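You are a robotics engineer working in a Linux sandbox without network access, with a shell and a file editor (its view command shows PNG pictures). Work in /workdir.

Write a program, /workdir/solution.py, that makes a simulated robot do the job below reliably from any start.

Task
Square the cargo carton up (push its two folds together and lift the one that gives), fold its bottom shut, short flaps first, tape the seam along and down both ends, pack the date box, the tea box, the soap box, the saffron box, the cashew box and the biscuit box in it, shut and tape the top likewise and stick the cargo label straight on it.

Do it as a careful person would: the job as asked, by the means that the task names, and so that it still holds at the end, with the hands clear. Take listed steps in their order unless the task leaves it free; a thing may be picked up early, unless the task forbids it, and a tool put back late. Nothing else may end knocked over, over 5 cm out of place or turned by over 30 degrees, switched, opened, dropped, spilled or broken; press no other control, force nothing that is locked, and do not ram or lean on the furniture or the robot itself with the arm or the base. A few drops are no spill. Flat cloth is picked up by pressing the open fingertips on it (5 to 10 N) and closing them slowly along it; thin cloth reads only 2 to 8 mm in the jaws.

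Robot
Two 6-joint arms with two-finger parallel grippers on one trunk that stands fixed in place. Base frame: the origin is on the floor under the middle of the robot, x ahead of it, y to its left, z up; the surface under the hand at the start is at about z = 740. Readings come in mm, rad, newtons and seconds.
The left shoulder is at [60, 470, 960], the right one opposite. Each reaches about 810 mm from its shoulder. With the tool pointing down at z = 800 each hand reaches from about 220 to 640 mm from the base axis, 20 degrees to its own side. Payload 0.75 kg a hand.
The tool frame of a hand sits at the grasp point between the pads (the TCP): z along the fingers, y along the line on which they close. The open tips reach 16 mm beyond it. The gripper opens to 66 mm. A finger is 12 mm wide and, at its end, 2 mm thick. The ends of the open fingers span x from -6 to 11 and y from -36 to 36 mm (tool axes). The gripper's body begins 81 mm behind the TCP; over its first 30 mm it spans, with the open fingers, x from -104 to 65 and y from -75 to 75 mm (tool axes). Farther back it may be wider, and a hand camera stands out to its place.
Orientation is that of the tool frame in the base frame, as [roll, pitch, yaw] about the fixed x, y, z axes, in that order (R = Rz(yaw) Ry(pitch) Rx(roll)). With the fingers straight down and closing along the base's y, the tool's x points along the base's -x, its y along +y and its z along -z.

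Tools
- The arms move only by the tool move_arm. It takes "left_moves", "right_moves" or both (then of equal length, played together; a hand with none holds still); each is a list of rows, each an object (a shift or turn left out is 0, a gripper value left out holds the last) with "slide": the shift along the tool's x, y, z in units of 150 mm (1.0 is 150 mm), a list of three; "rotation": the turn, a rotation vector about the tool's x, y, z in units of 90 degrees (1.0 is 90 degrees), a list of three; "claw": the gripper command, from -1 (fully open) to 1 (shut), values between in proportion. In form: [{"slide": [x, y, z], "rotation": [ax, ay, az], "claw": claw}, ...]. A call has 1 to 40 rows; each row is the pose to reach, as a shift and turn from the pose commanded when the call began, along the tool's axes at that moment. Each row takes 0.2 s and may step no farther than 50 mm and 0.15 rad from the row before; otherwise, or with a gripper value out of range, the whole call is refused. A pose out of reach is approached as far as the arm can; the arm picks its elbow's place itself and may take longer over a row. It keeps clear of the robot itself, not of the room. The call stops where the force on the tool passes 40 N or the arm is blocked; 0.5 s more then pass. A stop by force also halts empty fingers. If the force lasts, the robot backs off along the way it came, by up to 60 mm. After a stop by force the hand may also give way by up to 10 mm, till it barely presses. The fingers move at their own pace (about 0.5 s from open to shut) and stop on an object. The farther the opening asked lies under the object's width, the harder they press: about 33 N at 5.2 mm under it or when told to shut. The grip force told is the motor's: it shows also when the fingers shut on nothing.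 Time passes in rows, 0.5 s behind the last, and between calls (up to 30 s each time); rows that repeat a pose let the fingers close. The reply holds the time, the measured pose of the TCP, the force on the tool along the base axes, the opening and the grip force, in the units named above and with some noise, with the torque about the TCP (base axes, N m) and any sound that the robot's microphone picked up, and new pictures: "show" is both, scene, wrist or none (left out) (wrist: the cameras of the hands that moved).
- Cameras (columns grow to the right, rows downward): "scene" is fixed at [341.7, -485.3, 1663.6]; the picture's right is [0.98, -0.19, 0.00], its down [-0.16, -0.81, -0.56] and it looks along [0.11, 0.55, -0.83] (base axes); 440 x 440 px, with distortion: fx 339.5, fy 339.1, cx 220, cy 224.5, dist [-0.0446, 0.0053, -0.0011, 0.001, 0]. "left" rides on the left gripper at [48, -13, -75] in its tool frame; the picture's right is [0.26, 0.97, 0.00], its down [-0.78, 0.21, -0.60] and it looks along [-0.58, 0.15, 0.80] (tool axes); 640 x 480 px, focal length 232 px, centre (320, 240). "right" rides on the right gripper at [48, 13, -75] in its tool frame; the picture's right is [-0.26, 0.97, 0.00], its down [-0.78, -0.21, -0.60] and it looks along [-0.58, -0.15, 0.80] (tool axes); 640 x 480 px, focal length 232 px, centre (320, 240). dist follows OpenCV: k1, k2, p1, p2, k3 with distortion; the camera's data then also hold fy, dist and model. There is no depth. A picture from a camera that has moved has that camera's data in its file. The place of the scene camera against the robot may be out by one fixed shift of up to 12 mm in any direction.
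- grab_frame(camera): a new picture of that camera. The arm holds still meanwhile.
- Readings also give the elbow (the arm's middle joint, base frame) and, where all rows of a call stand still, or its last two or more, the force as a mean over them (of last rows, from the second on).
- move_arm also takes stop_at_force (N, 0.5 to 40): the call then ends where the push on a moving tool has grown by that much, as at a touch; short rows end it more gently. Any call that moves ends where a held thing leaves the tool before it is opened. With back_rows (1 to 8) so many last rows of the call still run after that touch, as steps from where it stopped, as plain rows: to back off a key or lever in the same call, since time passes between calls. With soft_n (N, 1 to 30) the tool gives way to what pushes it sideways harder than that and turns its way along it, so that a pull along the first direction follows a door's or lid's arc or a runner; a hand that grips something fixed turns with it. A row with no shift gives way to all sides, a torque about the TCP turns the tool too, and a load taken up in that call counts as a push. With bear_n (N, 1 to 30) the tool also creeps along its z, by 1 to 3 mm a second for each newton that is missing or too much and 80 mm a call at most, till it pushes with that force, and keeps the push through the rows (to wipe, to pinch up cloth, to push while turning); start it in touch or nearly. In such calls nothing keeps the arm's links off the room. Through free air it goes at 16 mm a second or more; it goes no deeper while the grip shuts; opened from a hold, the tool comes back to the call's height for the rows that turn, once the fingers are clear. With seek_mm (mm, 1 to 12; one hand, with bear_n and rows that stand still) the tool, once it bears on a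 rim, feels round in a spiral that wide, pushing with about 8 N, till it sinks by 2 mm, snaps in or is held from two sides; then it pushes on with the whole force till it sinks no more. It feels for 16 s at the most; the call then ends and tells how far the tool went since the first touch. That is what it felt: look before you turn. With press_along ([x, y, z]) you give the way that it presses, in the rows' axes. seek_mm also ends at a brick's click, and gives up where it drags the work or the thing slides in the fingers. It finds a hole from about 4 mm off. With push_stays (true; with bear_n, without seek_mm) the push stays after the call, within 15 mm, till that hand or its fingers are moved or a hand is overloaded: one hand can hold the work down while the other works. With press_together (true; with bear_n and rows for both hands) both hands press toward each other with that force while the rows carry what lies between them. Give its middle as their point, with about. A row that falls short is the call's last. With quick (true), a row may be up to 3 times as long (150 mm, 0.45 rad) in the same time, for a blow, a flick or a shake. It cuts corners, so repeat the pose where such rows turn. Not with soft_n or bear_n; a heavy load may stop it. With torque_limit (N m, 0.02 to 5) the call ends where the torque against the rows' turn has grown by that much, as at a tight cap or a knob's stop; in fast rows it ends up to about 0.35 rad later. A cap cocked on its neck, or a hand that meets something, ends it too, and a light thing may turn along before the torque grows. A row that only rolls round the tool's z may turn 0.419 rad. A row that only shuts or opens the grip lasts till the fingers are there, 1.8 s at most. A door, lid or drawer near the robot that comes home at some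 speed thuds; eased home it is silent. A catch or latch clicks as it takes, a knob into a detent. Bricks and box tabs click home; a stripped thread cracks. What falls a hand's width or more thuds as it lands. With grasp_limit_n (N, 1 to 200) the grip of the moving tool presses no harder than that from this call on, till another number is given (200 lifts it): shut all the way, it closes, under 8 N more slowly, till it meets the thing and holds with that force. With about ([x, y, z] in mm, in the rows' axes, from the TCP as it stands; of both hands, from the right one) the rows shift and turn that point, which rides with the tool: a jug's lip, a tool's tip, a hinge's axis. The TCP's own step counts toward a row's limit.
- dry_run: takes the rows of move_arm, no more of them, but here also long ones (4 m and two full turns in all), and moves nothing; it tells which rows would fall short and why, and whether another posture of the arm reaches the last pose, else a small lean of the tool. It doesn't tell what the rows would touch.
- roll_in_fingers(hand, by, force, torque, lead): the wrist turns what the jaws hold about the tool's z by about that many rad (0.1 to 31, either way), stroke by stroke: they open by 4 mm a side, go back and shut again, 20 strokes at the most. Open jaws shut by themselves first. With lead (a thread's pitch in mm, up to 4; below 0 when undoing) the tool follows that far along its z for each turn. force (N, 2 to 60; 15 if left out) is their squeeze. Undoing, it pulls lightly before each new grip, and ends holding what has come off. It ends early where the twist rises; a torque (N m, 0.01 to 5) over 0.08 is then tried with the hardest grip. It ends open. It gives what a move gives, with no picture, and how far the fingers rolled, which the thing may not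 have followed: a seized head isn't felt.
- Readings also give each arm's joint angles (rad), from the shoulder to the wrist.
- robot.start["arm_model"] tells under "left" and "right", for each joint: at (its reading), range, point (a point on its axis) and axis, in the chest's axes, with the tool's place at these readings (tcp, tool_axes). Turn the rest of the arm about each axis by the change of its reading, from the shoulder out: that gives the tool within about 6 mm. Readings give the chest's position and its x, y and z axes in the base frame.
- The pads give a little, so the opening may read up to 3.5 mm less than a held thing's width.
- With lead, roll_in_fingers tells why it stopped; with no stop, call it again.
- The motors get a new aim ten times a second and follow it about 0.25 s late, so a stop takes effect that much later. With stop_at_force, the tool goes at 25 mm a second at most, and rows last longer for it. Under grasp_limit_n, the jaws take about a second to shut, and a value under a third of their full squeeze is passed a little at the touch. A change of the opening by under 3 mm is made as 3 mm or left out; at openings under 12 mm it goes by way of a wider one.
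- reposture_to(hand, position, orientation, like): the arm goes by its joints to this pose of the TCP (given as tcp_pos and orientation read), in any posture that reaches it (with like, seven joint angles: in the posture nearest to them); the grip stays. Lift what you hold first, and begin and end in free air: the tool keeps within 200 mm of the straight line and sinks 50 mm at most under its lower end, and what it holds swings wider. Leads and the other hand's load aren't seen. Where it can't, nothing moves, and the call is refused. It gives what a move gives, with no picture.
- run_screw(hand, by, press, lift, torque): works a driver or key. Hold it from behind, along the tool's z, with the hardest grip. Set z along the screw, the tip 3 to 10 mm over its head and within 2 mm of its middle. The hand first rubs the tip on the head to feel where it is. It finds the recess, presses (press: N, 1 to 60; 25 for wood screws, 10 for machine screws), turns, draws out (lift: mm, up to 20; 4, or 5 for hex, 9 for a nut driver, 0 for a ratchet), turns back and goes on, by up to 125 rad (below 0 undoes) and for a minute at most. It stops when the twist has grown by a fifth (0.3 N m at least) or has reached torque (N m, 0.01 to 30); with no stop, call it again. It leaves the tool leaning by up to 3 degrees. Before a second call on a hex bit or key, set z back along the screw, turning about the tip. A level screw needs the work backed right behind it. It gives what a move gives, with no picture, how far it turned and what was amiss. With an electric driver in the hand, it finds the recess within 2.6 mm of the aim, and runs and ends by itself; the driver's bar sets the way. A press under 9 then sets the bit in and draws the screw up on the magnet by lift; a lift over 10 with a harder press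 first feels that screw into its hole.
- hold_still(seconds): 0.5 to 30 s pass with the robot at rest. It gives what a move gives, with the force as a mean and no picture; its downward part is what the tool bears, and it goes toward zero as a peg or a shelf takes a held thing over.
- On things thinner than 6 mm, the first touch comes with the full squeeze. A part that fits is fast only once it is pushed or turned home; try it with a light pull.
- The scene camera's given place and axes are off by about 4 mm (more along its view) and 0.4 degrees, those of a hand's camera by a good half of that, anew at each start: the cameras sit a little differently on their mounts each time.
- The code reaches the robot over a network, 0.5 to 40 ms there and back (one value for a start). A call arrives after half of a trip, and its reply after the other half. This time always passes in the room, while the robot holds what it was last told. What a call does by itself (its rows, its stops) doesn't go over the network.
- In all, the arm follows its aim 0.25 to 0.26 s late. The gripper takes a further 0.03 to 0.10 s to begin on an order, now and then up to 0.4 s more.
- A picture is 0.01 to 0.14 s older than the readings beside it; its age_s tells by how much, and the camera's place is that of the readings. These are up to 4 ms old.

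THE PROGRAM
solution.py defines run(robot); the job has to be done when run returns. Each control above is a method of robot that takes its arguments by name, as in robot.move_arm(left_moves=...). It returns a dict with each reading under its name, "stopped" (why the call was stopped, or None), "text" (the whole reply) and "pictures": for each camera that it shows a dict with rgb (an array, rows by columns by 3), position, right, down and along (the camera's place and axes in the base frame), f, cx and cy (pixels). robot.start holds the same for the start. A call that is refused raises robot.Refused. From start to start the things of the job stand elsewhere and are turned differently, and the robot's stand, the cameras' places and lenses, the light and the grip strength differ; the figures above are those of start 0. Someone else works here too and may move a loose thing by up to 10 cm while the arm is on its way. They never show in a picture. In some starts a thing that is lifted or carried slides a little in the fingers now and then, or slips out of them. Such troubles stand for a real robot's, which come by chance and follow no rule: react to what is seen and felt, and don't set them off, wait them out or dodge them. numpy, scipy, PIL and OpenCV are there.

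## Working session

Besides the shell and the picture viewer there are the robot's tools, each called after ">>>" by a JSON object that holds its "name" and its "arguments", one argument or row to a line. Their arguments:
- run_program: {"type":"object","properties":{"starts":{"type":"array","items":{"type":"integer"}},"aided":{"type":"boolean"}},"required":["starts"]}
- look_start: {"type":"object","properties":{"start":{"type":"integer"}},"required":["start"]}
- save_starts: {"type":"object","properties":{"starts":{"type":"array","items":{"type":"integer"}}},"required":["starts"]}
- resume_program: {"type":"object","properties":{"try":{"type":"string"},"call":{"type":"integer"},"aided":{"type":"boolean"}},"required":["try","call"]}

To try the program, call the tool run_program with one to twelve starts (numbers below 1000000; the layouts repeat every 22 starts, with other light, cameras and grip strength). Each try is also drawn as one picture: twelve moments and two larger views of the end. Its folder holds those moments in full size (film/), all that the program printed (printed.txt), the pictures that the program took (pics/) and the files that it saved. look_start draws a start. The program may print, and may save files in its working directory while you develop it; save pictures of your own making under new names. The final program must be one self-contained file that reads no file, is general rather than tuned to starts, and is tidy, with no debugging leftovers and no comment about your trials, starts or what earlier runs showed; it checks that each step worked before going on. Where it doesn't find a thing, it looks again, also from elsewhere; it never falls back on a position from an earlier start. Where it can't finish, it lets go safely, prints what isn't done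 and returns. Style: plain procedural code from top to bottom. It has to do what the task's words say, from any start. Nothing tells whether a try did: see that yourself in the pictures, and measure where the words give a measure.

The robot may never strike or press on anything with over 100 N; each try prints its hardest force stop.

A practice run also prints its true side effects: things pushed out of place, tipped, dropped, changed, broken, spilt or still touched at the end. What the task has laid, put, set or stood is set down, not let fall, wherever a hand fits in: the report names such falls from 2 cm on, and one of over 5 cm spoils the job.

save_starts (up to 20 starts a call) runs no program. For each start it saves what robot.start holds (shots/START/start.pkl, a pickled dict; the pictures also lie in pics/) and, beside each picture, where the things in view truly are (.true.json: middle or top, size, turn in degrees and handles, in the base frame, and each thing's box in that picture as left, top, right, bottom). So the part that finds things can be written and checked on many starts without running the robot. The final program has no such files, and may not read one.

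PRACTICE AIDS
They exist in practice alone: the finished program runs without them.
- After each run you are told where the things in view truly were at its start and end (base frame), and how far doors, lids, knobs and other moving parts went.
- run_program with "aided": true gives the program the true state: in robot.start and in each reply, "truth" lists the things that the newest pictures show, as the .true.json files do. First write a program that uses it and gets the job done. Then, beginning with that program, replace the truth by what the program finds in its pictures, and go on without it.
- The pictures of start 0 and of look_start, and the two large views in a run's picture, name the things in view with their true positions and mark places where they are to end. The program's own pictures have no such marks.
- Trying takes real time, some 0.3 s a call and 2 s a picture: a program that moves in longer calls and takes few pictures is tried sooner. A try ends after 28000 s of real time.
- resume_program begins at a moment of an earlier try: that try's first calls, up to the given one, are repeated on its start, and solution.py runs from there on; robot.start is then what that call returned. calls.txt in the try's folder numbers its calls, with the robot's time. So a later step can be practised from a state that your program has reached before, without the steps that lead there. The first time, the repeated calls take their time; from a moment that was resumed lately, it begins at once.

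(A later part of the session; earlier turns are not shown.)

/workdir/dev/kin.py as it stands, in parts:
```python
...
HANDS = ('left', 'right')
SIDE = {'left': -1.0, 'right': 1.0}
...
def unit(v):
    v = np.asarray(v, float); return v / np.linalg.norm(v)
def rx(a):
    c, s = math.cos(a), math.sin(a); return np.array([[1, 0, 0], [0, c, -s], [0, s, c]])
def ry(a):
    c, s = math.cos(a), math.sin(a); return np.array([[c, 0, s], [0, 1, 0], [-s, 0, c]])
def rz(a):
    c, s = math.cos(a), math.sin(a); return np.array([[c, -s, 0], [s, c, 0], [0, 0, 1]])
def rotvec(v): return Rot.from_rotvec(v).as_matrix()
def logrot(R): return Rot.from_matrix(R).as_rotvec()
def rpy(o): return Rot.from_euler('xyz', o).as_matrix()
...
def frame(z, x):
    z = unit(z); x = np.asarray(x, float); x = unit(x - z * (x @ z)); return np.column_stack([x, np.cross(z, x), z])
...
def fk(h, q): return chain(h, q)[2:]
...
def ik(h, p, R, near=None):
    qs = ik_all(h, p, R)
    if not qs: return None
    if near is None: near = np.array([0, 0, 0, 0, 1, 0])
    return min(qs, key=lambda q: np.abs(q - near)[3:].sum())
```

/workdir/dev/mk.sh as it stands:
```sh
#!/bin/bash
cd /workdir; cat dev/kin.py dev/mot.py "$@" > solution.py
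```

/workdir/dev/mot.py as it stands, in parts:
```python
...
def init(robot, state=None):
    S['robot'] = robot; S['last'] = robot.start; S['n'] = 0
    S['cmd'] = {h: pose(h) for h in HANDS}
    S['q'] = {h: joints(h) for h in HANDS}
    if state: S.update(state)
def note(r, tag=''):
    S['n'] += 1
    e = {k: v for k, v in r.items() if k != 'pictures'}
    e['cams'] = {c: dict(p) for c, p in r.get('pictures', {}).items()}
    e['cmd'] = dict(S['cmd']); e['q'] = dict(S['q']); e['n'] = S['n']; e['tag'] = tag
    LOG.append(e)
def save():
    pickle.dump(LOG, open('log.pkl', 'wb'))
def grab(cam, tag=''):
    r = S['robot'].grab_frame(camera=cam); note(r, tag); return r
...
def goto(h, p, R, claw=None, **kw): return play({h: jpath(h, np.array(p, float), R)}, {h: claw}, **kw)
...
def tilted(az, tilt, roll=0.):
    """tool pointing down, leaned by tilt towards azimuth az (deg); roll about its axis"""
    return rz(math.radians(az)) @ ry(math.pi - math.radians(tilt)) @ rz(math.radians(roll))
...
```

View /workdir/v.png

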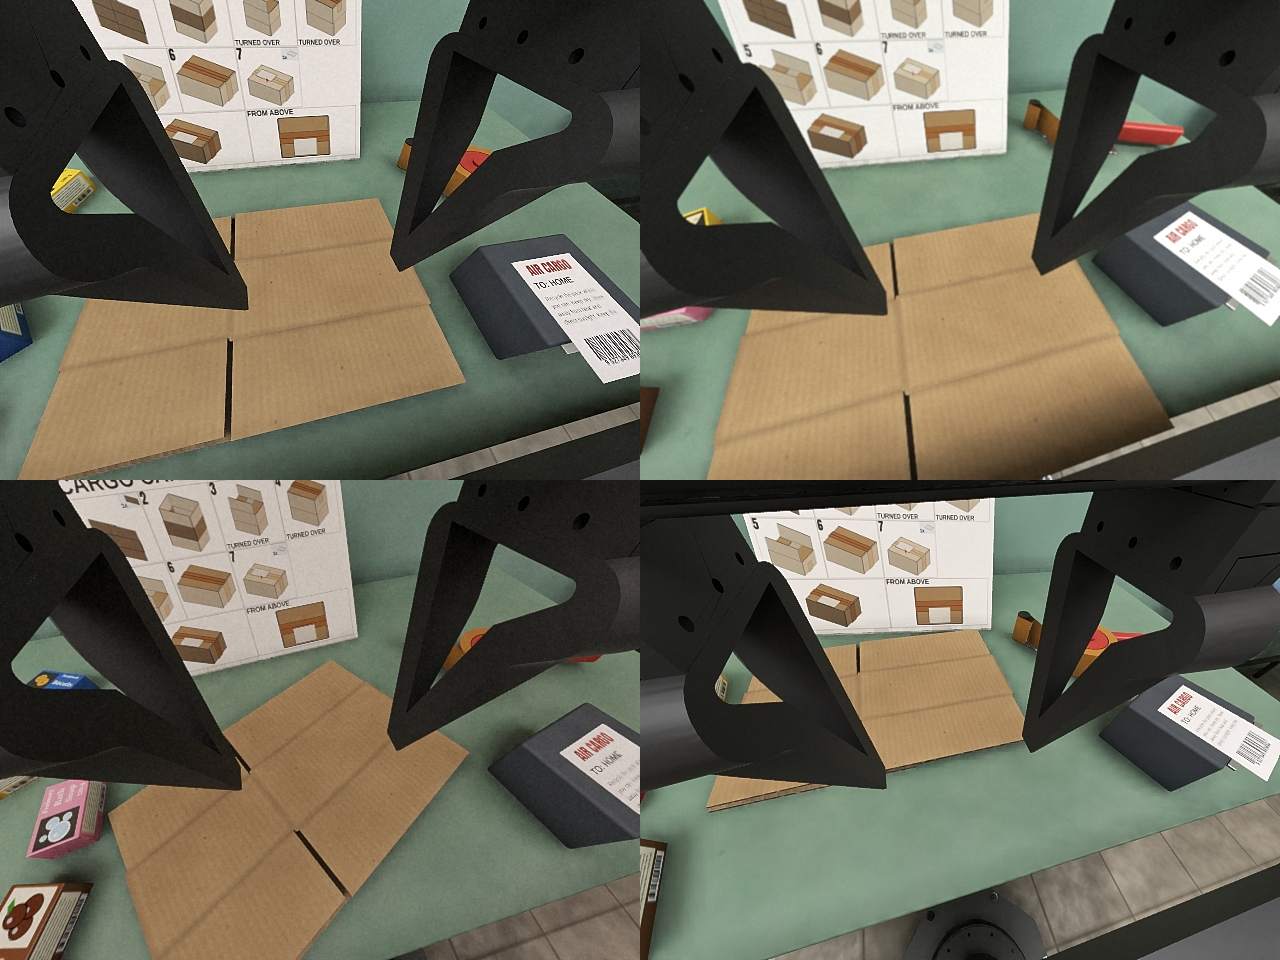

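```bash
cd /workdir
cat > dev/vis.py <<'EOF'
import cv2
from scipy.optimize import least_squares
TABLE = 740.0
CAL = {'left': np.zeros(12), 'right': np.zeros(12), 'scene': np.zeros(6)}
def view_of(pic, name, reply):
    v = {'name': name, 'rgb': pic['rgb'], 'p': np.array(pic['position'], float), 'R': np.column_stack([pic['right'], pic['down'], pic['along']]),
         'f': np.array([pic['f'], pic.get('fy', pic['f'])]), 'c': np.array([pic['cx'], pic['cy']]) - 0.5, 'dist': np.array(pic.get('dist', np.zeros(5)), float)}
    if name != 'scene': v['q'] = np.delete(np.array(reply[name + '_joint angles'], float), 2)
    a = cv2.GaussianBlur(pic['rgb'].astype(np.float32), (0, 0), 0.7) + 6
    v['rg'], v['gb'], v['lum'] = np.log(a[..., 0] / a[..., 1]), np.log(a[..., 1] / a[..., 2]), a.max(2) - 6
    v['a'] = a
    return v
def true_pose(h, q, p, R, cal=None):
    cal = CAL[h] if cal is None else cal
    p0, R0 = fk(h, q); p1, R1 = fk(h, q + cal[:6]); D = R1 @ R0.T
    return p1 + D @ (p - p0), D @ R
def camera(v, cal=None):
    cal = (cal or CAL)[v['name']]
    p, R = (v['p'], v['R']) if v['name'] == 'scene' else true_pose(v['name'], v['q'], v['p'], v['R'], cal)
    return p + R @ cal[-6:-3], R @ rotvec(cal[-3:])
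def project(v, P, cam=None):
    p, R = cam or camera(v); c = (np.asarray(P, float) - p) @ R
    z = np.maximum(c[..., 2], 1e-3); x, y = c[..., 0] / z, c[..., 1] / z
    k1, k2, p1, p2, k3 = v['dist']
    if k1 or k2:
        r = np.minimum(x * x + y * y, 2.0); g = 1 + r * (k1 + r * (k2 + r * k3))
        x, y = x * g + 2 * p1 * x * y + p2 * (r + 2 * x * x), y * g + p1 * (r + 2 * y * y) + 2 * p2 * x * y
    return np.where(c[..., 2:] > 15, np.stack([x, y], -1) * v['f'] + v['c'], -1e4)
def sample(img, uv, fill=0.0):
    uv = np.asarray(uv, np.float32); s = uv.shape[:-1]; uv = uv.reshape(-1, 2); n = len(uv)
    uv = np.vstack([uv, np.zeros((-n % 256 or 256, 2), np.float32)]).reshape(-1, 256, 2)
    out = cv2.remap(img.astype(np.float32, copy=False), uv[..., 0], uv[..., 1], cv2.INTER_LINEAR, borderMode=cv2.BORDER_CONSTANT, borderValue=[fill] * 4)
    return out.reshape((-1,) + img.shape[2:])[:n].reshape(s + img.shape[2:])
def ramp(x, a, b): return np.clip((x - a) / (b - a), 0, 1)
def brown(v):
    if 'brown' not in v:
        v['brown'] = ramp(v['rg'], 0.05, 0.15) * ramp(v['rg'], 0.75, 0.6) * ramp(v['gb'], 0.14, 0.24) * ramp(v['lum'], 15, 30)
    return v['brown']
def green(v):
    if 'green' not in v:
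        v['green'] = ramp(v['rg'], -0.08, -0.16) * ramp(v['rg'], -0.7, -0.55) * ramp(v['gb'], -0.05, 0.02) * ramp(v['gb'], 0.45, 0.35) * ramp(v['lum'], 15, 30)
    return v['green']
# a block is (centre, axes, half sizes)
def outline(blocks, eye, gap=8.0):
    """Points (block, place in block, edge way, outward way) on the outline of the blocks as seen from eye."""
    out = []
    for b, (c, R, s) in enumerate(blocks):
        e = (eye - c) @ R
        for k in range(3):
            i, j = (k + 1) % 3, (k + 2) % 3
            if s[k] < 4: continue
            for si in (-1, 1):
                for sj in (-1, 1):
                    if (si * e[i] > s[i]) == (sj * e[j] > s[j]): continue
                    n = max(2, int(2 * s[k] / gap)); L = np.zeros((n, 10)); L[:, 0] = b
                    L[:, 1 + k] = (np.arange(n) + 0.5) / n * 2 - 1; L[:, 1 + i] = si; L[:, 1 + j] = sj
                    L[:, 4 + k] = 1; L[:, 7 + i] = si; L[:, 7 + j] = sj; out.append(L)
    return np.vstack(out)
def on_blocks(blocks, L, shift=0):
    b = L[:, 0].astype(int); c, R, s = (np.array(x)[b] for x in zip(*blocks))
    return c + np.einsum('nij,nj->ni', R, L[:, 1:4] * s + shift)
def hits(blocks, eye, P):
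    """How far along eye->P (1 at P) the first block lies."""
    t = np.full(len(P), np.inf)
    for c, R, s in blocks:
        e = (eye - c) @ R; d = (P - eye) @ R; d = np.where(np.abs(d) < 1e-9, 1e-9, d)
        a, b = (-s - e) / d, (s - e) / d; lo, hi = np.minimum(a, b).max(1), np.maximum(a, b).min(1)
        t = np.where((lo < hi) & (lo > 0), np.minimum(t, lo), t)
    return t
def find_edges(v, cam, blocks, inside, outside, reach, gap=8.0):
    L = outline(blocks, cam[0], gap); P = on_blocks(blocks, L)
    L = L[np.isinf(hits(blocks, cam[0], on_blocks(blocks, L, L[:, 7:10] * 2.5)))]
    if not len(L): return L, np.zeros((0, 2)), np.zeros((0, 2))
    u = project(v, on_blocks(blocks, L), cam); t = project(v, on_blocks(blocks, L, L[:, 4:7]), cam) - u
    n = t[:, ::-1] * [1, -1] / (np.linalg.norm(t, axis=1, keepdims=True) + 1e-9)
    n *= np.sign(((project(v, on_blocks(blocks, L, L[:, 7:10]), cam) - u) * n).sum(1))[:, None]
    d = np.arange(-reach - 5, reach + 5.1, 1.0); uv = u[:, None] + d[None, :, None] * n[:, None]
    a, b = sample(inside, uv), sample(outside, uv); m = len(d) - 10
    score = np.minimum(sum(a[:, k:k + m] for k in (1, 2, 3)), sum(b[:, k:k + m] for k in (7, 8, 9))) / 3
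    k = np.argmax(score - 0.15 * np.abs(d[5:-5]) / reach, 1); ok = score[np.arange(len(k)), k] > 0.7
    L, n, u = L[ok], n[ok], (u + n * d[5 + k][:, None])[ok]
    if len(L):
        d = np.arange(-4.5, 4.6, 0.5); c = sample(v['a'], u[:, None] + d[None, :, None] * n[:, None])
        way = c[:, -3:].mean(1) - c[:, :3].mean(1)
        g = np.maximum(np.einsum('nkc,nc->nk', np.diff(c, axis=1), way), 0) ** 3
        u = u + n * ((g * (d[1:] - 0.25)).sum(1) / (g.sum(1) + 1e-9))[:, None]
    return L, n, u
def fit_outline(views, model, x0, sigma, masks, reaches, cameras=None, gap=8.0):
    """Fit the blocks model(x) to the outlines in the views; returns x and the misses in pixels per view."""
    x0 = np.array(x0, float); sigma = np.array(sigma, float); z = np.zeros(len(x0))
    cameras = cameras or (lambda x, fixed=[camera(v) for v in views]: fixed)
    for reach in reaches:
        x = x0 + z * sigma
        found = [find_edges(v, c, model(x), *masks(v), reach, gap) for v, c in zip(views, cameras(x))]
        def misses(z):
            x = x0 + z * sigma; blocks = model(x)
            return [((project(v, on_blocks(blocks, L), c) - u) * n).sum(1) if len(L) else np.zeros(0) for v, c, (L, n, u) in zip(views, cameras(x), found)]
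        def cost(z):
            r = np.concatenate(misses(z)) / (0.15 * reach + 0.3)
            return np.r_[np.sign(r) * np.sqrt(np.log1p(r * r)) * 0.5, z]
        z = least_squares(cost, z, max_nfev=12).x
    return x0 + z * sigma, misses(z)
def flat_blocks(x):
    R = rz(x[2]); o = np.array([x[0], x[1], TABLE]); out = []
    for y, z, w, d, a in ((0, 2, 120, 137, 0), (-205, 5.5, 85, 133, -0.035), (35, 8.5, 85, 133, -0.035), (-170, 11.7, 120, 137, 0)):
        out.append((o + R @ [0, y, z], R @ rx(a), np.array([d, w - 1.5, 1.75])))
    return out
def guess_flat(views):
    gx, gy = np.meshgrid(np.arange(0, 900, 5.), np.arange(-500, 500, 5.), indexing='ij'); P = np.stack([gx, gy, gx * 0 + TABLE + 10], -1)
    vote = sum(sample(brown(v) - green(v), project(v, P)) for v in views).astype(np.float32); best = (-1e9,)
    k = np.stack(np.meshgrid(np.arange(-55, 56) * 5., np.arange(-55, 56) * 5., indexing='ij'), -1)
    for a in np.radians(np.arange(-50, 51, 2)):
        l = np.abs(k @ rz(a)[:2, :2]); K = 2.0 * ((l[..., 0] < 135) & (l[..., 1] < 205)) - ((l[..., 0] < 155) & (l[..., 1] < 225))
        s = cv2.filter2D(vote, -1, K.astype(np.float32), borderType=cv2.BORDER_CONSTANT); i = np.unravel_index(np.argmax(s), s.shape)
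        if s[i] > best[0]: best = (s[i], np.r_[P[i][:2] + rz(a)[:2, 1] * 85, a])
    return best[1]
CAL_SIGMA = np.r_[np.radians([2, 1.5, 1.5, 4, 4, 4]), 1.5, 1.5, 1.5, np.radians([.2, .2, .2])]
def calibrate(views, x):
    def cal(x): return {'left': x[3:15], 'right': x[15:27], 'scene': x[27:33]}
    sigma = np.r_[30, 30, 0.1, CAL_SIGMA, CAL_SIGMA, 7, 7, 7, np.radians([.3, .3, .3])]
    x, miss = fit_outline(views, flat_blocks, np.r_[x, np.zeros(30)], sigma, lambda v: (brown(v), green(v)), (40, 25, 10, 4, 3), lambda x: [camera(v, cal(x)) for v in views], 12.0)
    CAL.update(cal(x))
    return x[:3], miss
EOF
cat > dev/t.py <<'EOF'
exec(open('/workdir/dev/kin.py').read());exec(open('/workdir/dev/vis.py').read())
import pickle,json
np.set_printoptions(precision=1,suppress=True,linewidth=200)
for i in range(20):
    d=pickle.load(open(f'shots/{i}/start.pkl','rb'));V=[view_of(p,n,d) for n,p in d['pictures'].items()]
    t=json.load(open(f'shots/{i}/pics/000_right.true.json'))['things'][0];tr=np.r_[t['centre'][:2],t['yaw']+90]
    x=guess_flat(V);y,m=fit_outline(V[:1],flat_blocks,x,[30,30,.1],lambda v:(brown(v),green(v)),(10,4,3))
    print(i,x*[1,1,57.3]-tr,y*[1,1,57.3]-tr,len(m[0]),np.median(np.abs(m[0])).round(2),end=' |')
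    for v in V: 
        b=brown(v)>.9;g=green(v)>.9
        if b.sum()>500: print(' %.2f %.2f / %.2f %.2f |'%(np.median(v['rg'][b]),np.median(v['gb'][b]),np.median(v['rg'][g]),np.median(v['gb'][g])),end='')
    print()
EOF
time python3 dev/t.py
```

```text
0 [ 1.7 -6.2  1. ] [-2.3  6.5 -0.1] 219 0.22 | 0.18 0.31 / -0.22 0.11 | 0.16 0.26 / -0.21 0.07 | 0.15 0.26 / -0.24 0.04 |
1 [-0.2 -1.3 -1. ] [ 3.1 -2.4  0.3] 192 0.35 | 0.17 0.27 / -0.21 0.08 | 0.16 0.27 / -0.20 0.08 | 0.18 0.28 / -0.20 0.08 |
2 [-1.  -3.1 -2. ] [ 4.  -5.  -1.1] 197 0.47 | 0.18 0.34 / -0.21 0.15 | 0.20 0.36 / -0.18 0.17 | 0.22 0.38 / -0.18 0.18 |
3 [ 3.  -0.1 -2. ] [-2.8  9.6  0. ] 138 0.28 | 0.22 0.36 / -0.18 0.18 | 0.19 0.32 / -0.18 0.15 | 0.20 0.34 / -0.18 0.14 |
4 [-18.    9.9   2. ] [ 14.3 -23.8  -0.4] 129 0.31 | 0.19 0.33 / -0.18 0.13 | 0.22 0.36 / -0.16 0.15 | 0.15 0.30 / -0.22 0.09 |
5 [ 1.3 -7.9  1. ] [-6.2 -5.   0.5] 201 0.45 | 0.20 0.32 / -0.19 0.12 | 0.21 0.38 / -0.16 0.20 | 0.17 0.38 / -0.21 0.16 |
6 [  7.  -15.1   2. ] [ 12.5 -10.7  -0.4] 236 0.51 | 0.20 0.34 / -0.19 0.15 | 0.21 0.34 / -0.17 0.17 | 0.18 0.32 / -0.20 0.11 |
7 [-2.  -0.1 -2. ] [ 1.6 -6.6 -0.5] 153 0.6 | 0.18 0.31 / -0.22 0.13 | 0.15 0.30 / -0.25 0.11 | 0.19 0.30 / -0.21 0.09 |
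8 [ -3.  -10.1   2. ] [ 4.2  2.9 -0.4] 206 0.29 | 0.18 0.32 / -0.19 0.13 | 0.15 0.32 / -0.22 0.12 | 0.19 0.33 / -0.18 0.13 |
9 [-3.   9.9  2. ] [13.3 12.2 -0.3] 261 0.41 | 0.18 0.36 / -0.22 0.17 | 0.19 0.36 / -0.21 0.17 | 0.18 0.36 / -0.22 0.16 |
10 [-3.8 18.7  1. ] [ 4.3 18.8  0.1] 218 0.34 | 0.16 0.29 / -0.22 0.08 | 0.15 0.28 / -0.21 0.08 | 0.39 0.40 / -0.23 0.09 |
11 [ 1.  -2.1  1. ] [  2.7 -12.9  -0.3] 127 0.62 | 0.21 0.35 / -0.18 0.16 | 0.19 0.33 / -0.18 0.15 | 0.20 0.35 / -0.18 0.15 |
12 [-1.6  0.5  0. ] [-1.6  0.5  0. ] 0 nan | 0.26 0.58 / -0.28 0.08 | 0.18 0.32 / -0.18 0.13 | 0.19 0.34 / -0.19 0.13 |
13 [-3.  -5.1  2. ] [ 1.6 -7.2 -0.5] 217 0.35 | 0.22 0.34 / -0.18 0.15 | 0.18 0.29 / -0.20 0.10 | 0.17 0.32 / -0.22 0.12 |
14 [-1.   9.9  1. ] [ 5.6 -2.1 -0.3] 207 0.37 | 0.19 0.34 / -0.20 0.12 | 0.21 0.34 / -0.16 0.15 | 0.18 0.35 / -0.20 0.14 |
15 [-2.   4.9 -2. ] [-1.1  5.9 -0.1] 159 0.37 | 0.19 0.31 / -0.20 0.12 | 0.20 0.32 / -0.17 0.14 | 0.17 0.32 / -0.22 0.10 |
16 [-6.5  4.6  2. ] [3.1 9.  0.1] 156 0.26 | 0.19 0.31 / -0.19 0.12 | 0.24 0.35 / -0.16 0.14 | 0.17 0.29 / -0.19 0.09 |
17 [-3.  -5.1  2. ] [11.5  6.4 -0.5] 226 0.46 | 0.20 0.41 / -0.18 0.21 | 0.17 0.38 / -0.18 0.18 | 0.23 0.40 / -0.16 0.19 |
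18 [  6.1 -17.2   0. ] [  3.8 -14.8  -0.7] 139 0.41 | 0.19 0.35 / -0.21 0.16 | 0.28 0.36 / -0.26 0.10 | 0.19 0.34 / -0.21 0.13 |
19 [  8.1 -14.2   0. ] [11.5  1.   0.1] 232 0.31 | 0.21 0.35 / -0.19 0.13 | 0.18 0.34 / -0.18 0.15 | 0.20 0.37 / -0.18 0.16 |
numpy/_core/fromnumeric.py:3860: RuntimeWarning: Mean of empty slice.
  return _methods._mean(a, axis=axis, dtype=dtype,
numpy/_core/_methods.py:144: RuntimeWarning: invalid value encountered in scalar divide
  ret = ret.dtype.type(ret / rcount)

real	0m3.463s
user	0m3.453s
sys	0m0.132s
```

```bash
cd /workdir; python3 - <<'EOF'
s=open('dev/vis.py').read()
s=s.replace("""    v['a'] = a
""","""    v['a'] = a
    rg, gb = v['rg'][::4, ::4], v['gb'][::4, ::4]
    m = (rg < -0.08) & (rg > -0.4) & (gb > -0.05) & (gb < 0.3) & (v['lum'][::4, ::4] > 60)
    if m.sum() > 400: CAST[name] = np.median(rg[m]) + 0.2, np.median(gb[m]) - 0.13
    v['rg'] -= CAST[name][0]; v['gb'] -= CAST[name][1]
""").replace("def view_of","CAST = dict.fromkeys(CAL, (0.0, 0.0))\ndef view_of")
s=s.replace("ramp(v['rg'], 0.05, 0.15) * ramp(v['rg'], 0.75, 0.6) * ramp(v['gb'], 0.14, 0.24) * ramp(v['lum'], 15, 30)","ramp(v['rg'], 0.04, 0.11) * ramp(v['rg'], 0.5, 0.4) * ramp(v['gb'], 0.16, 0.23) * ramp(v['lum'], 15, 30)")
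s=s.replace("ramp(v['rg'], -0.08, -0.16) * ramp(v['rg'], -0.7, -0.55) * ramp(v['gb'], -0.05, 0.02) * ramp(v['gb'], 0.45, 0.35) * ramp(v['lum'], 15, 30)","ramp(v['rg'], -0.06, -0.12) * ramp(v['rg'], -0.45, -0.35) * ramp(v['gb'], -0.02, 0.04) * ramp(v['gb'], 0.32, 0.25) * ramp(v['lum'], 20, 35)")
open('dev/vis.py','w').write(s)
EOF
cat > dev/mk.sh <<'EOF'
#!/bin/bash
cd /workdir; cat dev/kin.py dev/vis.py dev/mot.py "$@" > solution.py
EOF
cat > dev/e2.py <<'EOF'
def aim(h, eye, target, roll):
    """tool pose whose camera at eye has target in the free part of its picture"""
    m = np.array([48., 13 * SIDE[h], -75.]); d = unit([-0.12, 0, 1]); z = unit(np.asarray(target, float) - eye)
    R = frame(z, [0, 0, -1] if abs(z[2]) < 0.9 else [-1, 0, 0]) @ rz(math.radians(roll)) @ frame(d, [1, 0, 0]).T
    return eye - R @ m, R
def run(robot):
    init(robot)
    rng=np.random.default_rng(1)
    try:
        V=[view_of(p,n,robot.start) for n,p in robot.start['pictures'].items()]
        x=guess_flat(V); c=np.r_[x[:2]-rz(x[2])[:2,1]*85,750]
        note(robot.start,'start')
        park={'left':([300,480,1000],tilted(0,0)),'right':([300,-480,1000],tilted(0,0))}
        for h in HANDS: goto(h,*park[h],claw=-1)
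        grab('scene','cal')
        for h in HANDS:
            n=0
            while n<14:
                eye=np.array([rng.uniform(200,600),-SIDE[h]*rng.uniform(-50,400),rng.uniform(950,1200)])
                p,R=aim(h,eye,c+np.r_[rng.uniform(-60,60,2),0],rng.uniform(-150,150))
                q=ik(h,p,R)
                if q is None or q[4]<0.35 or q[2]<0.45 or p[2]<900: continue
                goto(h,p,R,show='wrist',tag='cal'); n+=1
            goto(h,*park[h])
    finally: save()
EOF
dev/mk.sh dev/e2.py
```

```text
(no output)
```

>>> {"name": "run_program", "arguments": {
  "starts": [0,18],
  "aided": true
}}

```text
start 0: the program ran to its end; ended at 153 s after 34 calls; force stops 0; side effects: none; picture: runs/005_start0/film.png
truly, at the start (base frame, mm): cargo carton middle [427.0, 107.0, 742.0], turned -73.0 degrees; date box middle [347.0, 339.0, 758.0], turned -76.0 degrees; cargo carton inside top [385.0, 94.0, 828.0], turned -73.0 degrees; tea box middle [352.0, 494.0, 760.0], turned -90.0 degrees; soap box middle [657.0, 161.0, 755.0], turned 98.0 degrees; saffron box middle [480.0, 331.0, 751.0], turned -47.0 degrees; cashew box middle [605.0, 279.0, 759.0], turned 175.0 degrees; biscuit box middle [533.0, 547.0, 757.0], turned 87.0 degrees; cargo label middle [360.0, -310.0, 815.0], turned -65.0 degrees; cargo carton front bottom flap middle [338.0, 80.0, 742.0], turned to 0.0 degrees (shut 90.0, open 0.0); cargo carton left bottom flap middle [331.0, 115.0, 749.0], turned to 0.0 degrees (shut 90.0, open 0.0); cargo carton back bottom flap middle [387.0, -83.0, 752.0], turned to 0.0 degrees (shut 90.0, open 0.0); cargo carton left wall middle [417.0, 141.0, 749.0], turned to 2.0 degrees (shut 90.0, open 0.0); cargo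 carton back wall middle [477.0, -55.0, 752.0], turned to 178.0 degrees (shut 90.0, open 0.0); cargo carton left top flap middle [503.0, 167.0, 749.0], turned to 0.0 degrees (shut 90.0, open 0.0); cargo carton front top flap middle [517.0, 135.0, 742.0], turned to 0.0 degrees (shut 90.0, open 0.0)
truly, at the end (base frame, mm): date box middle [347.0, 339.0, 758.0], turned -76.0 degrees; cargo carton inside top [385.0, 94.0, 828.0], turned -73.0 degrees; tea box middle [352.0, 494.0, 760.0], turned -90.0 degrees; soap box middle [657.0, 161.0, 755.0], turned 98.0 degrees; saffron box middle [480.0, 331.0, 751.0], turned -47.0 degrees; cashew box middle [605.0, 279.0, 759.0], turned 175.0 degrees; biscuit box middle [533.0, 547.0, 757.0], turned 87.0 degrees; cargo label middle [360.0, -310.0, 815.0], turned -65.0 degrees; label feeder middle [383.0, -299.0, 777.0], turned -65.0 degrees; cargo carton left wall middle [417.0, 141.0, 749.0], turned to 2.0 degrees (shut 90.0, open 0.0); cargo carton left bottom flap middle [331.0, 115.0, 749.0], turned to 0.0 degrees (shut 90.0, open 0.0)
truly, parts that move: cargo carton front bottom flap turns from 90 (shut) to 0 (open) degrees: 0 at the start, 0 to 0 on the way, 0 at the end; cargo carton left bottom flap turns from 90 (shut) to 0 (open) degrees: 0 at the start, 0 to 0 on the way, 0 at the end; cargo carton back bottom flap turns from 90 (shut) to 0 (open) degrees: 0 at the start, 0 to 0 on the way, 0 at the end; cargo carton left wall turns from 90 (shut) to 0 (open) degrees: 2 at the start, 2 to 2 on the way, 2 at the end; cargo carton back wall turns from 90 (shut) to 0 (open) degrees: 178 at the start, 178 to 178 on the way, 178 at the end; cargo carton left top flap turns from 90 (shut) to 0 (open) degrees: 0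 at the start, 0 to 0 on the way, 0 at the end; cargo carton front top flap turns from 90 (shut) to 0 (open) degrees: 0 at the start, 0 to 0 on the way, 0 at the end; cargo carton back top flap turns from 90 (shut) to 0 (open) degrees: 0 at the start, 0 to 0 on the way, 0 at the end

start 18: the program ran to its end; ended at 162 s after 37 calls; force stops 0; side effects: none; picture: runs/005_start18/film.png
truly, at the start (base frame, mm): cargo carton middle [383.0, 102.0, 742.0], turned -86.0 degrees; date box middle [331.0, 334.0, 758.0], turned 96.0 degrees; cargo carton inside top [339.0, 99.0, 828.0], turned -86.0 degrees; tea box middle [611.0, 442.0, 760.0], turned 66.0 degrees; soap box middle [308.0, 450.0, 755.0], turned -153.0 degrees; saffron box middle [509.0, 342.0, 751.0], turned -74.0 degrees; cashew box middle [619.0, 307.0, 759.0], turned 99.0 degrees; biscuit box middle [452.0, 475.0, 757.0], turned -20.0 degrees; cargo label middle [292.0, -286.0, 815.0], turned -101.0 degrees; cargo carton back bottom flap middle [300.0, -74.0, 752.0], turned to 0.0 degrees (shut 90.0, open 0.0); cargo carton back wall middle [394.0, -68.0, 752.0], turned to 178.0 degrees (shut 90.0, open 0.0); cargo carton front bottom flap middle [289.0, 96.0, 742.0], turned to 0.0 degrees (shut 90.0, open 0.0); cargo carton left bottom flap middle [291.0, 131.0, 749.0], turned to 0.0 degrees (shut 90.0, open 0.0); cargo carton left wall middle [381.0, 137.0, 749.0], turned to 2.0 degrees (shut 90.0, open 0.0); cargo carton back top flap middle [488.0, -62.0, 752.0], turned to 0.0 degrees (shut 90.0, open 0.0); cargo carton front top flap middle [477.0, 108.0, 742.0], turned to 0.0 degrees (shut 90.0, open 0.0)
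truly, at the end (base frame, mm): cargo carton middle [383.0, 102.0, 742.0], turned -86.0 degrees; date box middle [331.0, 334.0, 758.0], turned 96.0 degrees; cargo carton inside top [339.0, 99.0, 828.0], turned -86.0 degrees; tea box middle [611.0, 442.0, 760.0], turned 66.0 degrees; soap box middle [308.0, 450.0, 755.0], turned -153.0 degrees; cashew box middle [619.0, 307.0, 759.0], turned 99.0 degrees; biscuit box middle [452.0, 475.0, 757.0], turned -20.0 degrees; cargo label middle [292.0, -286.0, 815.0], turned -101.0 degrees; label feeder middle [318.0, -291.0, 777.0], turned -101.0 degrees; red tape gun middle [526.0, -390.0, 769.0], turned 88.0 degrees; cargo carton left bottom flap middle [291.0, 131.0, 749.0], turned to 0.0 degrees (shut 90.0, open 0.0); cargo carton left wall middle [381.0, 137.0, 749.0], turned to 2.0 degrees (shut 90.0, open 0.0)
truly, parts that move: cargo carton back bottom flap turns from 90 (shut) to 0 (open) degrees: 0 at the start, 0 to 0 on the way, 0 at the end; cargo carton back wall turns from 90 (shut) to 0 (open) degrees: 178 at the start, 178 to 178 on the way, 178 at the end; cargo carton front bottom flap turns from 90 (shut) to 0 (open) degrees: 0 at the start, 0 to 0 on the way, 0 at the end; cargo carton left bottom flap turns from 90 (shut) to 0 (open) degrees: 0 at the start, 0 to 0 on the way, 0 at the end; cargo carton left wall turns from 90 (shut) to 0 (open) degrees: 2 at the start, 2 to 2 on the way, 2 at the end; cargo carton back top flap turns from 90 (shut) to 0 (open) degrees: 0 at the start, 0 to 0 on the way, 0 at the end; cargo carton front top flap turns from 90 (shut) to 0 (open) degrees: 0 at the start, 0 to 0 on the way, 0 at the end; cargo carton left top flap turns from 90 (shut) to 0 (open) degrees: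 0 at the start, 0 to 0 on the way, 0 at the end
```

```bash
cd /workdir; cat > dev/off.py <<'EOF'
import glob,pickle,json,sys,warnings
exec(open('/workdir/dev/kin.py').read());exec(open('/workdir/dev/vis.py').read())
np.set_printoptions(precision=1,suppress=True,linewidth=200)
def load(run):
    return pickle.load(open(glob.glob('/workdir/runs/%s*/log.pkl'%run)[0],'rb'))
def views(L,tag=None,ns=None):
    out=[]
    for e in L:
        if (tag is None or e['tag']==tag) and (ns is None or e['n'] in ns):
            for n,p in e['cams'].items(): v=view_of(p,n,e);v['n']=e['n'];v['e']=e;out.append(v)
    return out
def tr(L,name):
    for e in L:
        for t in e.get('truth',[]):
            if t['name']==name: return t
EOF
cat > dev/t.py <<'EOF'
exec(open('/workdir/dev/off.py').read())
import time
for run in ('005_start0','005_start18'):
    L=load(run);t=tr(L,'cargo carton');T=np.r_[t['centre'][:2],t['yaw']+90]
    x0=guess_flat(views(L,'start'));V=views(L,'cal')
    for sub in (V,V[:6]+V[15:20],V[:1]+V[6:11]+V[20:25]):
        t0=time.time();x,m=calibrate(sub,x0)
        print(run,x*[1,1,57.3]-T,'%.1fs'%(time.time()-t0))
        for h in HANDS: print('  ',h,np.degrees(CAL[h][:6]),CAL[h][6:9],np.degrees(CAL[h][9:]))
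        if sub is V: print('  ',[(len(k),round(float(np.sqrt(np.mean(k**2))),1)) for k in m])
EOF
python3 dev/t.py
```

```text
005_start0 [ 5.5  0.9 -0.2] 5.8s
   left [ 1.4  1.  -1.1 -3.5 -0.7  0.8] [-0.1  0.2  0.5] [0.2 0.  0. ]
   right [-1.2 -0.  -0.2  2.4 -0.2  0.3] [ 0.4  0.8 -2. ] [-0.1  0.1  0. ]
   [(153, 0.5), (114, 1.3), (120, 0.7), (107, 1.0), (92, 1.3), (110, 0.8), (113, 1.0), (101, 0.9), (108, 0.5), (112, 1.0), (129, 0.9), (119, 1.4), (115, 1.5), (109, 1.1), (90, 1.7), (140, 1.4), (150, 1.0), (106, 0.9), (86, 1.1), (110, 1.1), (144, 1.3), (106, 0.9), (127, 0.9), (123, 1.5), (108, 1.0), (108, 1.7), (145, 0.8), (92, 0.9), (103, 1.0)]
005_start0 [ 6.7  0.9 -0.4] 2.1s
   left [ 1.4  1.2 -1.3 -3.5 -0.7  0.5] [ 0.   0.1 -0.1] [0.2 0.1 0. ]
   right [-1.2 -0.1 -0.2  2.5 -0.2  0.4] [ 0.1  0.5 -1.6] [-0.1  0.1  0.1]
005_start0 [4.9 0.7 0.3] 2.2s
   left [ 1.3  0.9 -1.  -3.5 -0.7  1.1] [ 0.4 -0.8 -0. ] [0.1 0.  0. ]
   right [-1.1 -0.1 -0.2  2.4 -0.2 -0.1] [-0.   0.4 -0.5] [-0.1  0.1  0.1]
005_start18 [-8.2  3.4 -0.4] 5.9s
   left [ 2.2  0.6  0.1 -6.2  1.3 -0.4] [ 1.   0.4 -0.2] [ 0.1 -0.2 -0.2]
   right [-1.  -0.1 -0.2  2.7  2.7 -0.1] [-1.1  0.8  0.7] [-0.1  0.2  0.2]
   [(172, 0.7), (119, 1.6), (123, 0.8), (116, 1.5), (90, 1.7), (108, 1.0), (118, 1.2), (103, 0.6), (112, 0.9), (128, 0.8), (93, 1.1), (123, 1.8), (118, 1.4), (111, 1.4), (115, 1.6), (117, 0.6), (98, 0.8), (116, 0.9), (122, 1.0), (110, 1.6), (127, 1.0), (83, 1.4), (135, 1.2), (92, 0.9), (131, 1.1), (110, 1.1), (116, 1.2), (81, 1.6), (144, 1.4)]
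005_start18 [-3.1  0.8 -0.5] 2.0s
   left [ 2.   1.1 -0.7 -6.1  1.2 -0.6] [ 0.2 -0.9 -0.2] [ 0.3 -0.2 -0.1]
   right [-1.5  0.1 -0.5  2.7  2.9 -0.4] [0.4 0.6 1.6] [-0.1  0.1  0.1]
005_start18 [-9.4  1.8 -0.3] 2.1s
   left [ 2.4  0.3  0.3 -6.2  1.3 -0.1] [0.6 0.2 0.6] [ 0.  -0.1 -0.1]
   right [-1.1 -0.  -0.   2.7  2.7 -0.2] [ 0.1  2.4 -0.3] [-0.1  0.1  0.1]
```

```bash
cd /workdir; cat > dev/t.py <<'EOF'
exec(open('/workdir/dev/off.py').read())
out={}
for run in ('005_start0','005_start18'):
    L=load(run);t=tr(L,'cargo carton');T=np.r_[t['centre'][:2],np.radians(t['yaw']+90)];V=views(L,'cal')
    def cal(x): return {'left': x[3:15], 'right': x[15:27], 'scene': x[27:33]}
    sigma = np.r_[.3, .3, 0.003, CAL_SIGMA, CAL_SIGMA, 7, 7, 7, np.radians([.3, .3, .3])]
    x, m = fit_outline(V, flat_blocks, np.r_[T, np.zeros(30)], sigma, lambda v: (brown(v), green(v)), (40, 25, 10, 4, 3), lambda x: [camera(v, cal(x)) for v in V], 12.0)
    out[tuple(L[0]['left_tcp_pos'])]=cal(x);print(x[:3]-T,np.degrees(x[3:9]),np.degrees(x[15:21]),np.std(np.concatenate(m)))
pickle.dump(out,open('dev/cal.pkl','wb'))
EOF
python3 dev/t.py
cat > dev/mot.py <<'EOF'
import pickle, time, sys
from PIL import Image
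np.set_printoptions(precision=1, suppress=True, linewidth=200)
S = {}
LOG = []
def joints(h, r=None):
    return np.delete(np.array((r or S['last'])[h + '_joint angles'], float), 2)
def read_pose(h):
    r = S['last']; return np.array(r[h + '_tcp_pos'], float), rpy(r[h + '_orientation'])
def pose(h): return true_pose(h, joints(h), *read_pose(h))
def force(h): return np.array(S['last'][h + '_wrist_force'], float)
def gap(h): return S['last'][h + '_finger_gap']
def resync(h):
    S['cmd'][h] = read_pose(h); S['aim'][h] = pose(h); S['q'][h] = joints(h) + CAL[h][:6]
def init(robot, resume=None):
    S.update(robot=robot, last=robot.start, n=0, cmd={}, aim={}, q={}, v={})
    if resume:
        import glob
        L = pickle.load(open(glob.glob('/workdir/runs/%s*/log.pkl' % resume[0])[0], 'rb')); e = [e for e in L if e['n'] == resume[1]][-1]
        for k in ('cmd', 'aim', 'q', 'n', 'v'): S[k] = e[k]
        CAL.update(e['cal'])
        S['last'] = [x for x in L if x['n'] <= resume[1] and 'clock' in x][-1]
        return
    C = pickle.load(open('/workdir/dev/cal.pkl', 'rb')).get(tuple(robot.start['left_tcp_pos']))
    if C: CAL.update(C)
    for h in HANDS: resync(h)
    S['n'] = -1; note(robot.start, 'start')
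def note(r, tag=''):
    S['n'] += 1
    e = {k: v for k, v in r.items() if k != 'pictures'}
    e['cams'] = {c: dict(p) for c, p in r.get('pictures', {}).items()}
    for k in ('cmd', 'aim', 'q', 'v'): e[k] = dict(S[k])
    e['n'] = S['n']; e['tag'] = tag; e['cal'] = dict(CAL)
    if 'clock' not in e:
        for h in HANDS: e[h + '_joint angles'] = S['last'][h + '_joint angles']
    LOG.append(e)
def save():
    pickle.dump(LOG, open('log.pkl', 'wb'))
def grab(cam, tag=''):
    r = S['robot'].grab_frame(camera=cam); note(r, tag); S['last']['truth'] = r.get('truth', []); return r
STD = ('tcp_pos', 'orientation', 'wrist_force', 'moment', 'finger_gap', 'finger_force', 'joint angles', 'elbow', 'joints allow', 'chest', 'clock')
def claw_for(mm): return float(np.clip(1 - mm / 33.0, -1, 1))
def play(paths, gaps=None, tag='', **kw):
    n = max(len(v) for v in paths.values()); gaps = gaps or {}
    for a in range(0, n, 40):
        args = {}
        for h, path in paths.items():
            p0, R0 = S['cmd'][h]; rows = []
            for i in range(a, min(n, a + 40)):
                aim = path[min(i, len(path) - 1)]
                q = ik(h, *aim, S['q'][h])
                if q is None: raise RuntimeError('UNREACHABLE %s %s %d %s' % (h, tag, i, aim[0]))
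                if np.abs(q - S['q'][h]).max() > 0.5: print('JUMP', h, tag, i, np.degrees(q), np.degrees(S['q'][h]))
                S['q'][h] = q; p, R = fk(h, q - CAL[h][:6])
                row = {'slide': list(R0.T @ (p - p0) / 150), 'rotation': list(logrot(R0.T @ R) / (math.pi / 2))}
                if gaps.get(h) is not None: row['claw'] = claw_for(gaps[h])
                rows.append(row)
            args[h + '_moves'] = rows; S['cmd'][h] = (p, R); S['aim'][h] = aim
        k = dict(kw)
        if a + 40 < n: k.pop('show', None)
        r = S['last'] = S['robot'].move_arm(**args, **k)
        extra = [l for l in r['text'].split('\n') if not any(s in l for s in STD)]
        if r['stopped'] or any('out of reach' in l for l in extra) or 'bear_n' in kw or 'soft_n' in kw:
            for h in paths: resync(h)
        note(r, tag)
        if extra or r['stopped']: print(S['n'], tag, '!!', r['stopped'], extra)
        if r['stopped']: break
    return r
def seg(a, b, step=30, turn=0.12):
    (p0, R0), (p, R) = a, b; p = np.array(p, float); rv = logrot(R0.T @ R)
    n = max(1, int(math.ceil(max(np.linalg.norm(p - p0) / step, np.linalg.norm(rv) / turn))))
    return [(p0 + (p - p0) * i / n, R0 @ rotvec(rv * i / n)) for i in range(1, n + 1)]
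def poly(h, pts, step=30, turn=0.12):
    out = []; a = S['aim'][h]
    for b in pts: out += seg(a, b, step, turn); a = out[-1]
    return out
def jpath(h, p, R, step=35, turn=0.13, near=None):
    q0 = S['q'][h]; q1 = ik(h, p, R, q0 if near is None else near)
    if q1 is None: raise RuntimeError('no ik %s %s' % (h, p))
    n = 1
    while True:
        path = [fk(h, q0 + (q1 - q0) * i / n) for i in range(n + 1)]
        if all(np.linalg.norm(b[0] - a[0]) <= step and np.linalg.norm(logrot(a[1].T @ b[1])) <= turn for a, b in zip(path, path[1:])) and np.abs(q1 - q0).max() / n < 0.2: return path[1:]
        n += 1
def goto(h, p, R, g=None, **kw): return play({h: jpath(h, np.array(p, float), R)}, {h: g}, **kw)
def line(h, p, R=None, g=None, step=20, turn=0.1, **kw):
    return play({h: poly(h, [(p, S['aim'][h][1] if R is None else R)], step, turn)}, {h: g}, **kw)
def grip(h, g, rows=3, **kw): return play({h: [S['aim'][h]] * rows}, {h: g}, **kw)
def tilted(az, tilt, roll=0.):
    """tool pointing down, leaned by tilt towards azimuth az (deg); roll about its axis"""
    return rz(math.radians(az)) @ ry(math.pi - math.radians(tilt)) @ rz(math.radians(roll))
def aim_cam(h, eye, target, roll, d=(-0.12, 0, 1)):
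    m = np.array([48., 13 * SIDE[h], -75.]); eye = np.array(eye, float); z = unit(np.asarray(target, float) - eye)
    R = frame(z, [0, 0, -1] if abs(z[2]) < 0.9 else [-1, 0, 0]) @ rz(math.radians(roll)) @ frame(unit(d), [1, 0, 0]).T
    return eye - R @ m, R
def truth(name, r=None):
    for t in (r or S['last']).get('truth', []):
        if t['name'] == name: return t
def status(tag='', hands=HANDS):
    r = S['last']; o = '%d %s' % (S['n'], tag)
    for h in hands: o += ' |%s %s d%s F%s g%.0f' % (h[0], pose(h)[0].round().astype(int), (pose(h)[0] - S['aim'][h][0]).round().astype(int), force(h).round().astype(int), gap(h))
    a = ' '.join(''.join(w[0] for w in t['name'].split()[2:]) + '%.0f' % t['now'] for t in sorted(r.get('truth', []), key=lambda t: t['name'].split()[::-1]) if 'now' in t)
    c = truth('cargo carton')
    print(o, '|', a, c and (np.array(c['centre']).astype(int), c['yaw'], c['tilt']))
def quiet():
    sys.stdout = open('out.txt', 'w')
def finish():
    import traceback
    if sys.exc_info()[0]: traceback.print_exc(file=sys.stdout)
    sys.stdout.flush(); save()
EOF
cat > dev/e3.py <<'EOF'
def run(robot):
    init(robot)
    try:
        t=truth('cargo carton'); o=np.r_[t['centre'][:2],740.]; a=t['yaw']+90; C=rz(math.radians(a))
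        goto('right',[300,-300,1000],tilted(0,0))
        goto('left',[380,130,1020],frame([0,-1,0],[0,0,-1]),g=0)
        for eye,tg,roll in [([380,-20,1020],[380,200,1020],0),([380,100,1240],[380,180,1020],-90),([230,60,1020],[380,180,1020],0),([300,50,1160],[380,180,1020],0)]:
            for rl in (roll,roll+90,roll-90,roll+180):
                p,R=aim_cam('right',eye,tg,rl)
                q=ik('right',p,R)
                if q is not None and q[4]>0.3: goto('right',p,R,show='wrist',tag='hand'); break
        goto('right',[300,-300,1000],tilted(0,0))
        RL=C@tilted(-90,30,0); RR=C@tilted(90,10,90)
        pl=o+C@[0,135,60]; goto('left',pl,RL,g=0)
        goto('right',o+C@[0,-300,100],RR,g=24)
        line('left',o+C@[0,135,10],step=8);status()
        line('right',o+C@[0,-292,12],step=8,show='both',tag='sq');status()
        def rp(th): return o+C@[0,-120-170*math.cos(math.radians(th))+4,6+170*math.sin(math.radians(th))]
        line('right',o+C@[0,-280,12],step=3,show='both',tag='sq');status()
        th0=2
        for th in (10,20,35,50,65,80):
            play({'right':[(rp(x),C@tilted(90,10+min(35,x),90)) for x in np.linspace(th0,th,8)[1:]]},show='both',tag='sq');status(str(th)); th0=th
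        line('right',rp(80)+[0,-60,60],show='both',tag='sq');status()
        grip('right',24,15,show='both',tag='sq');status()
    except: pass
    finally: finish()
EOF
sed -i 's/    except: pass\n//' dev/e3.py; python3 - <<'EOF'
s=open('/workdir/dev/e3.py').read().replace("    except: pass\n    finally: finish()","    finally: finish()");open('/workdir/dev/e3.py','w').write(s)
EOF
dev/mk.sh dev/e3.py
```

```text
[0.9 0.3 0. ] [ 1.7  1.1 -1.  -3.5 -0.7  1.3] [-0.9 -0.  -0.   2.4 -0.2  0.2] 1.1159692938046457
[-1.   0.4 -0. ] [ 1.8  0.7 -0.5 -6.1  1.3 -0.9] [-1.7 -0.1 -0.2  2.7  2.7 -0.4] 1.3099126616211538
```

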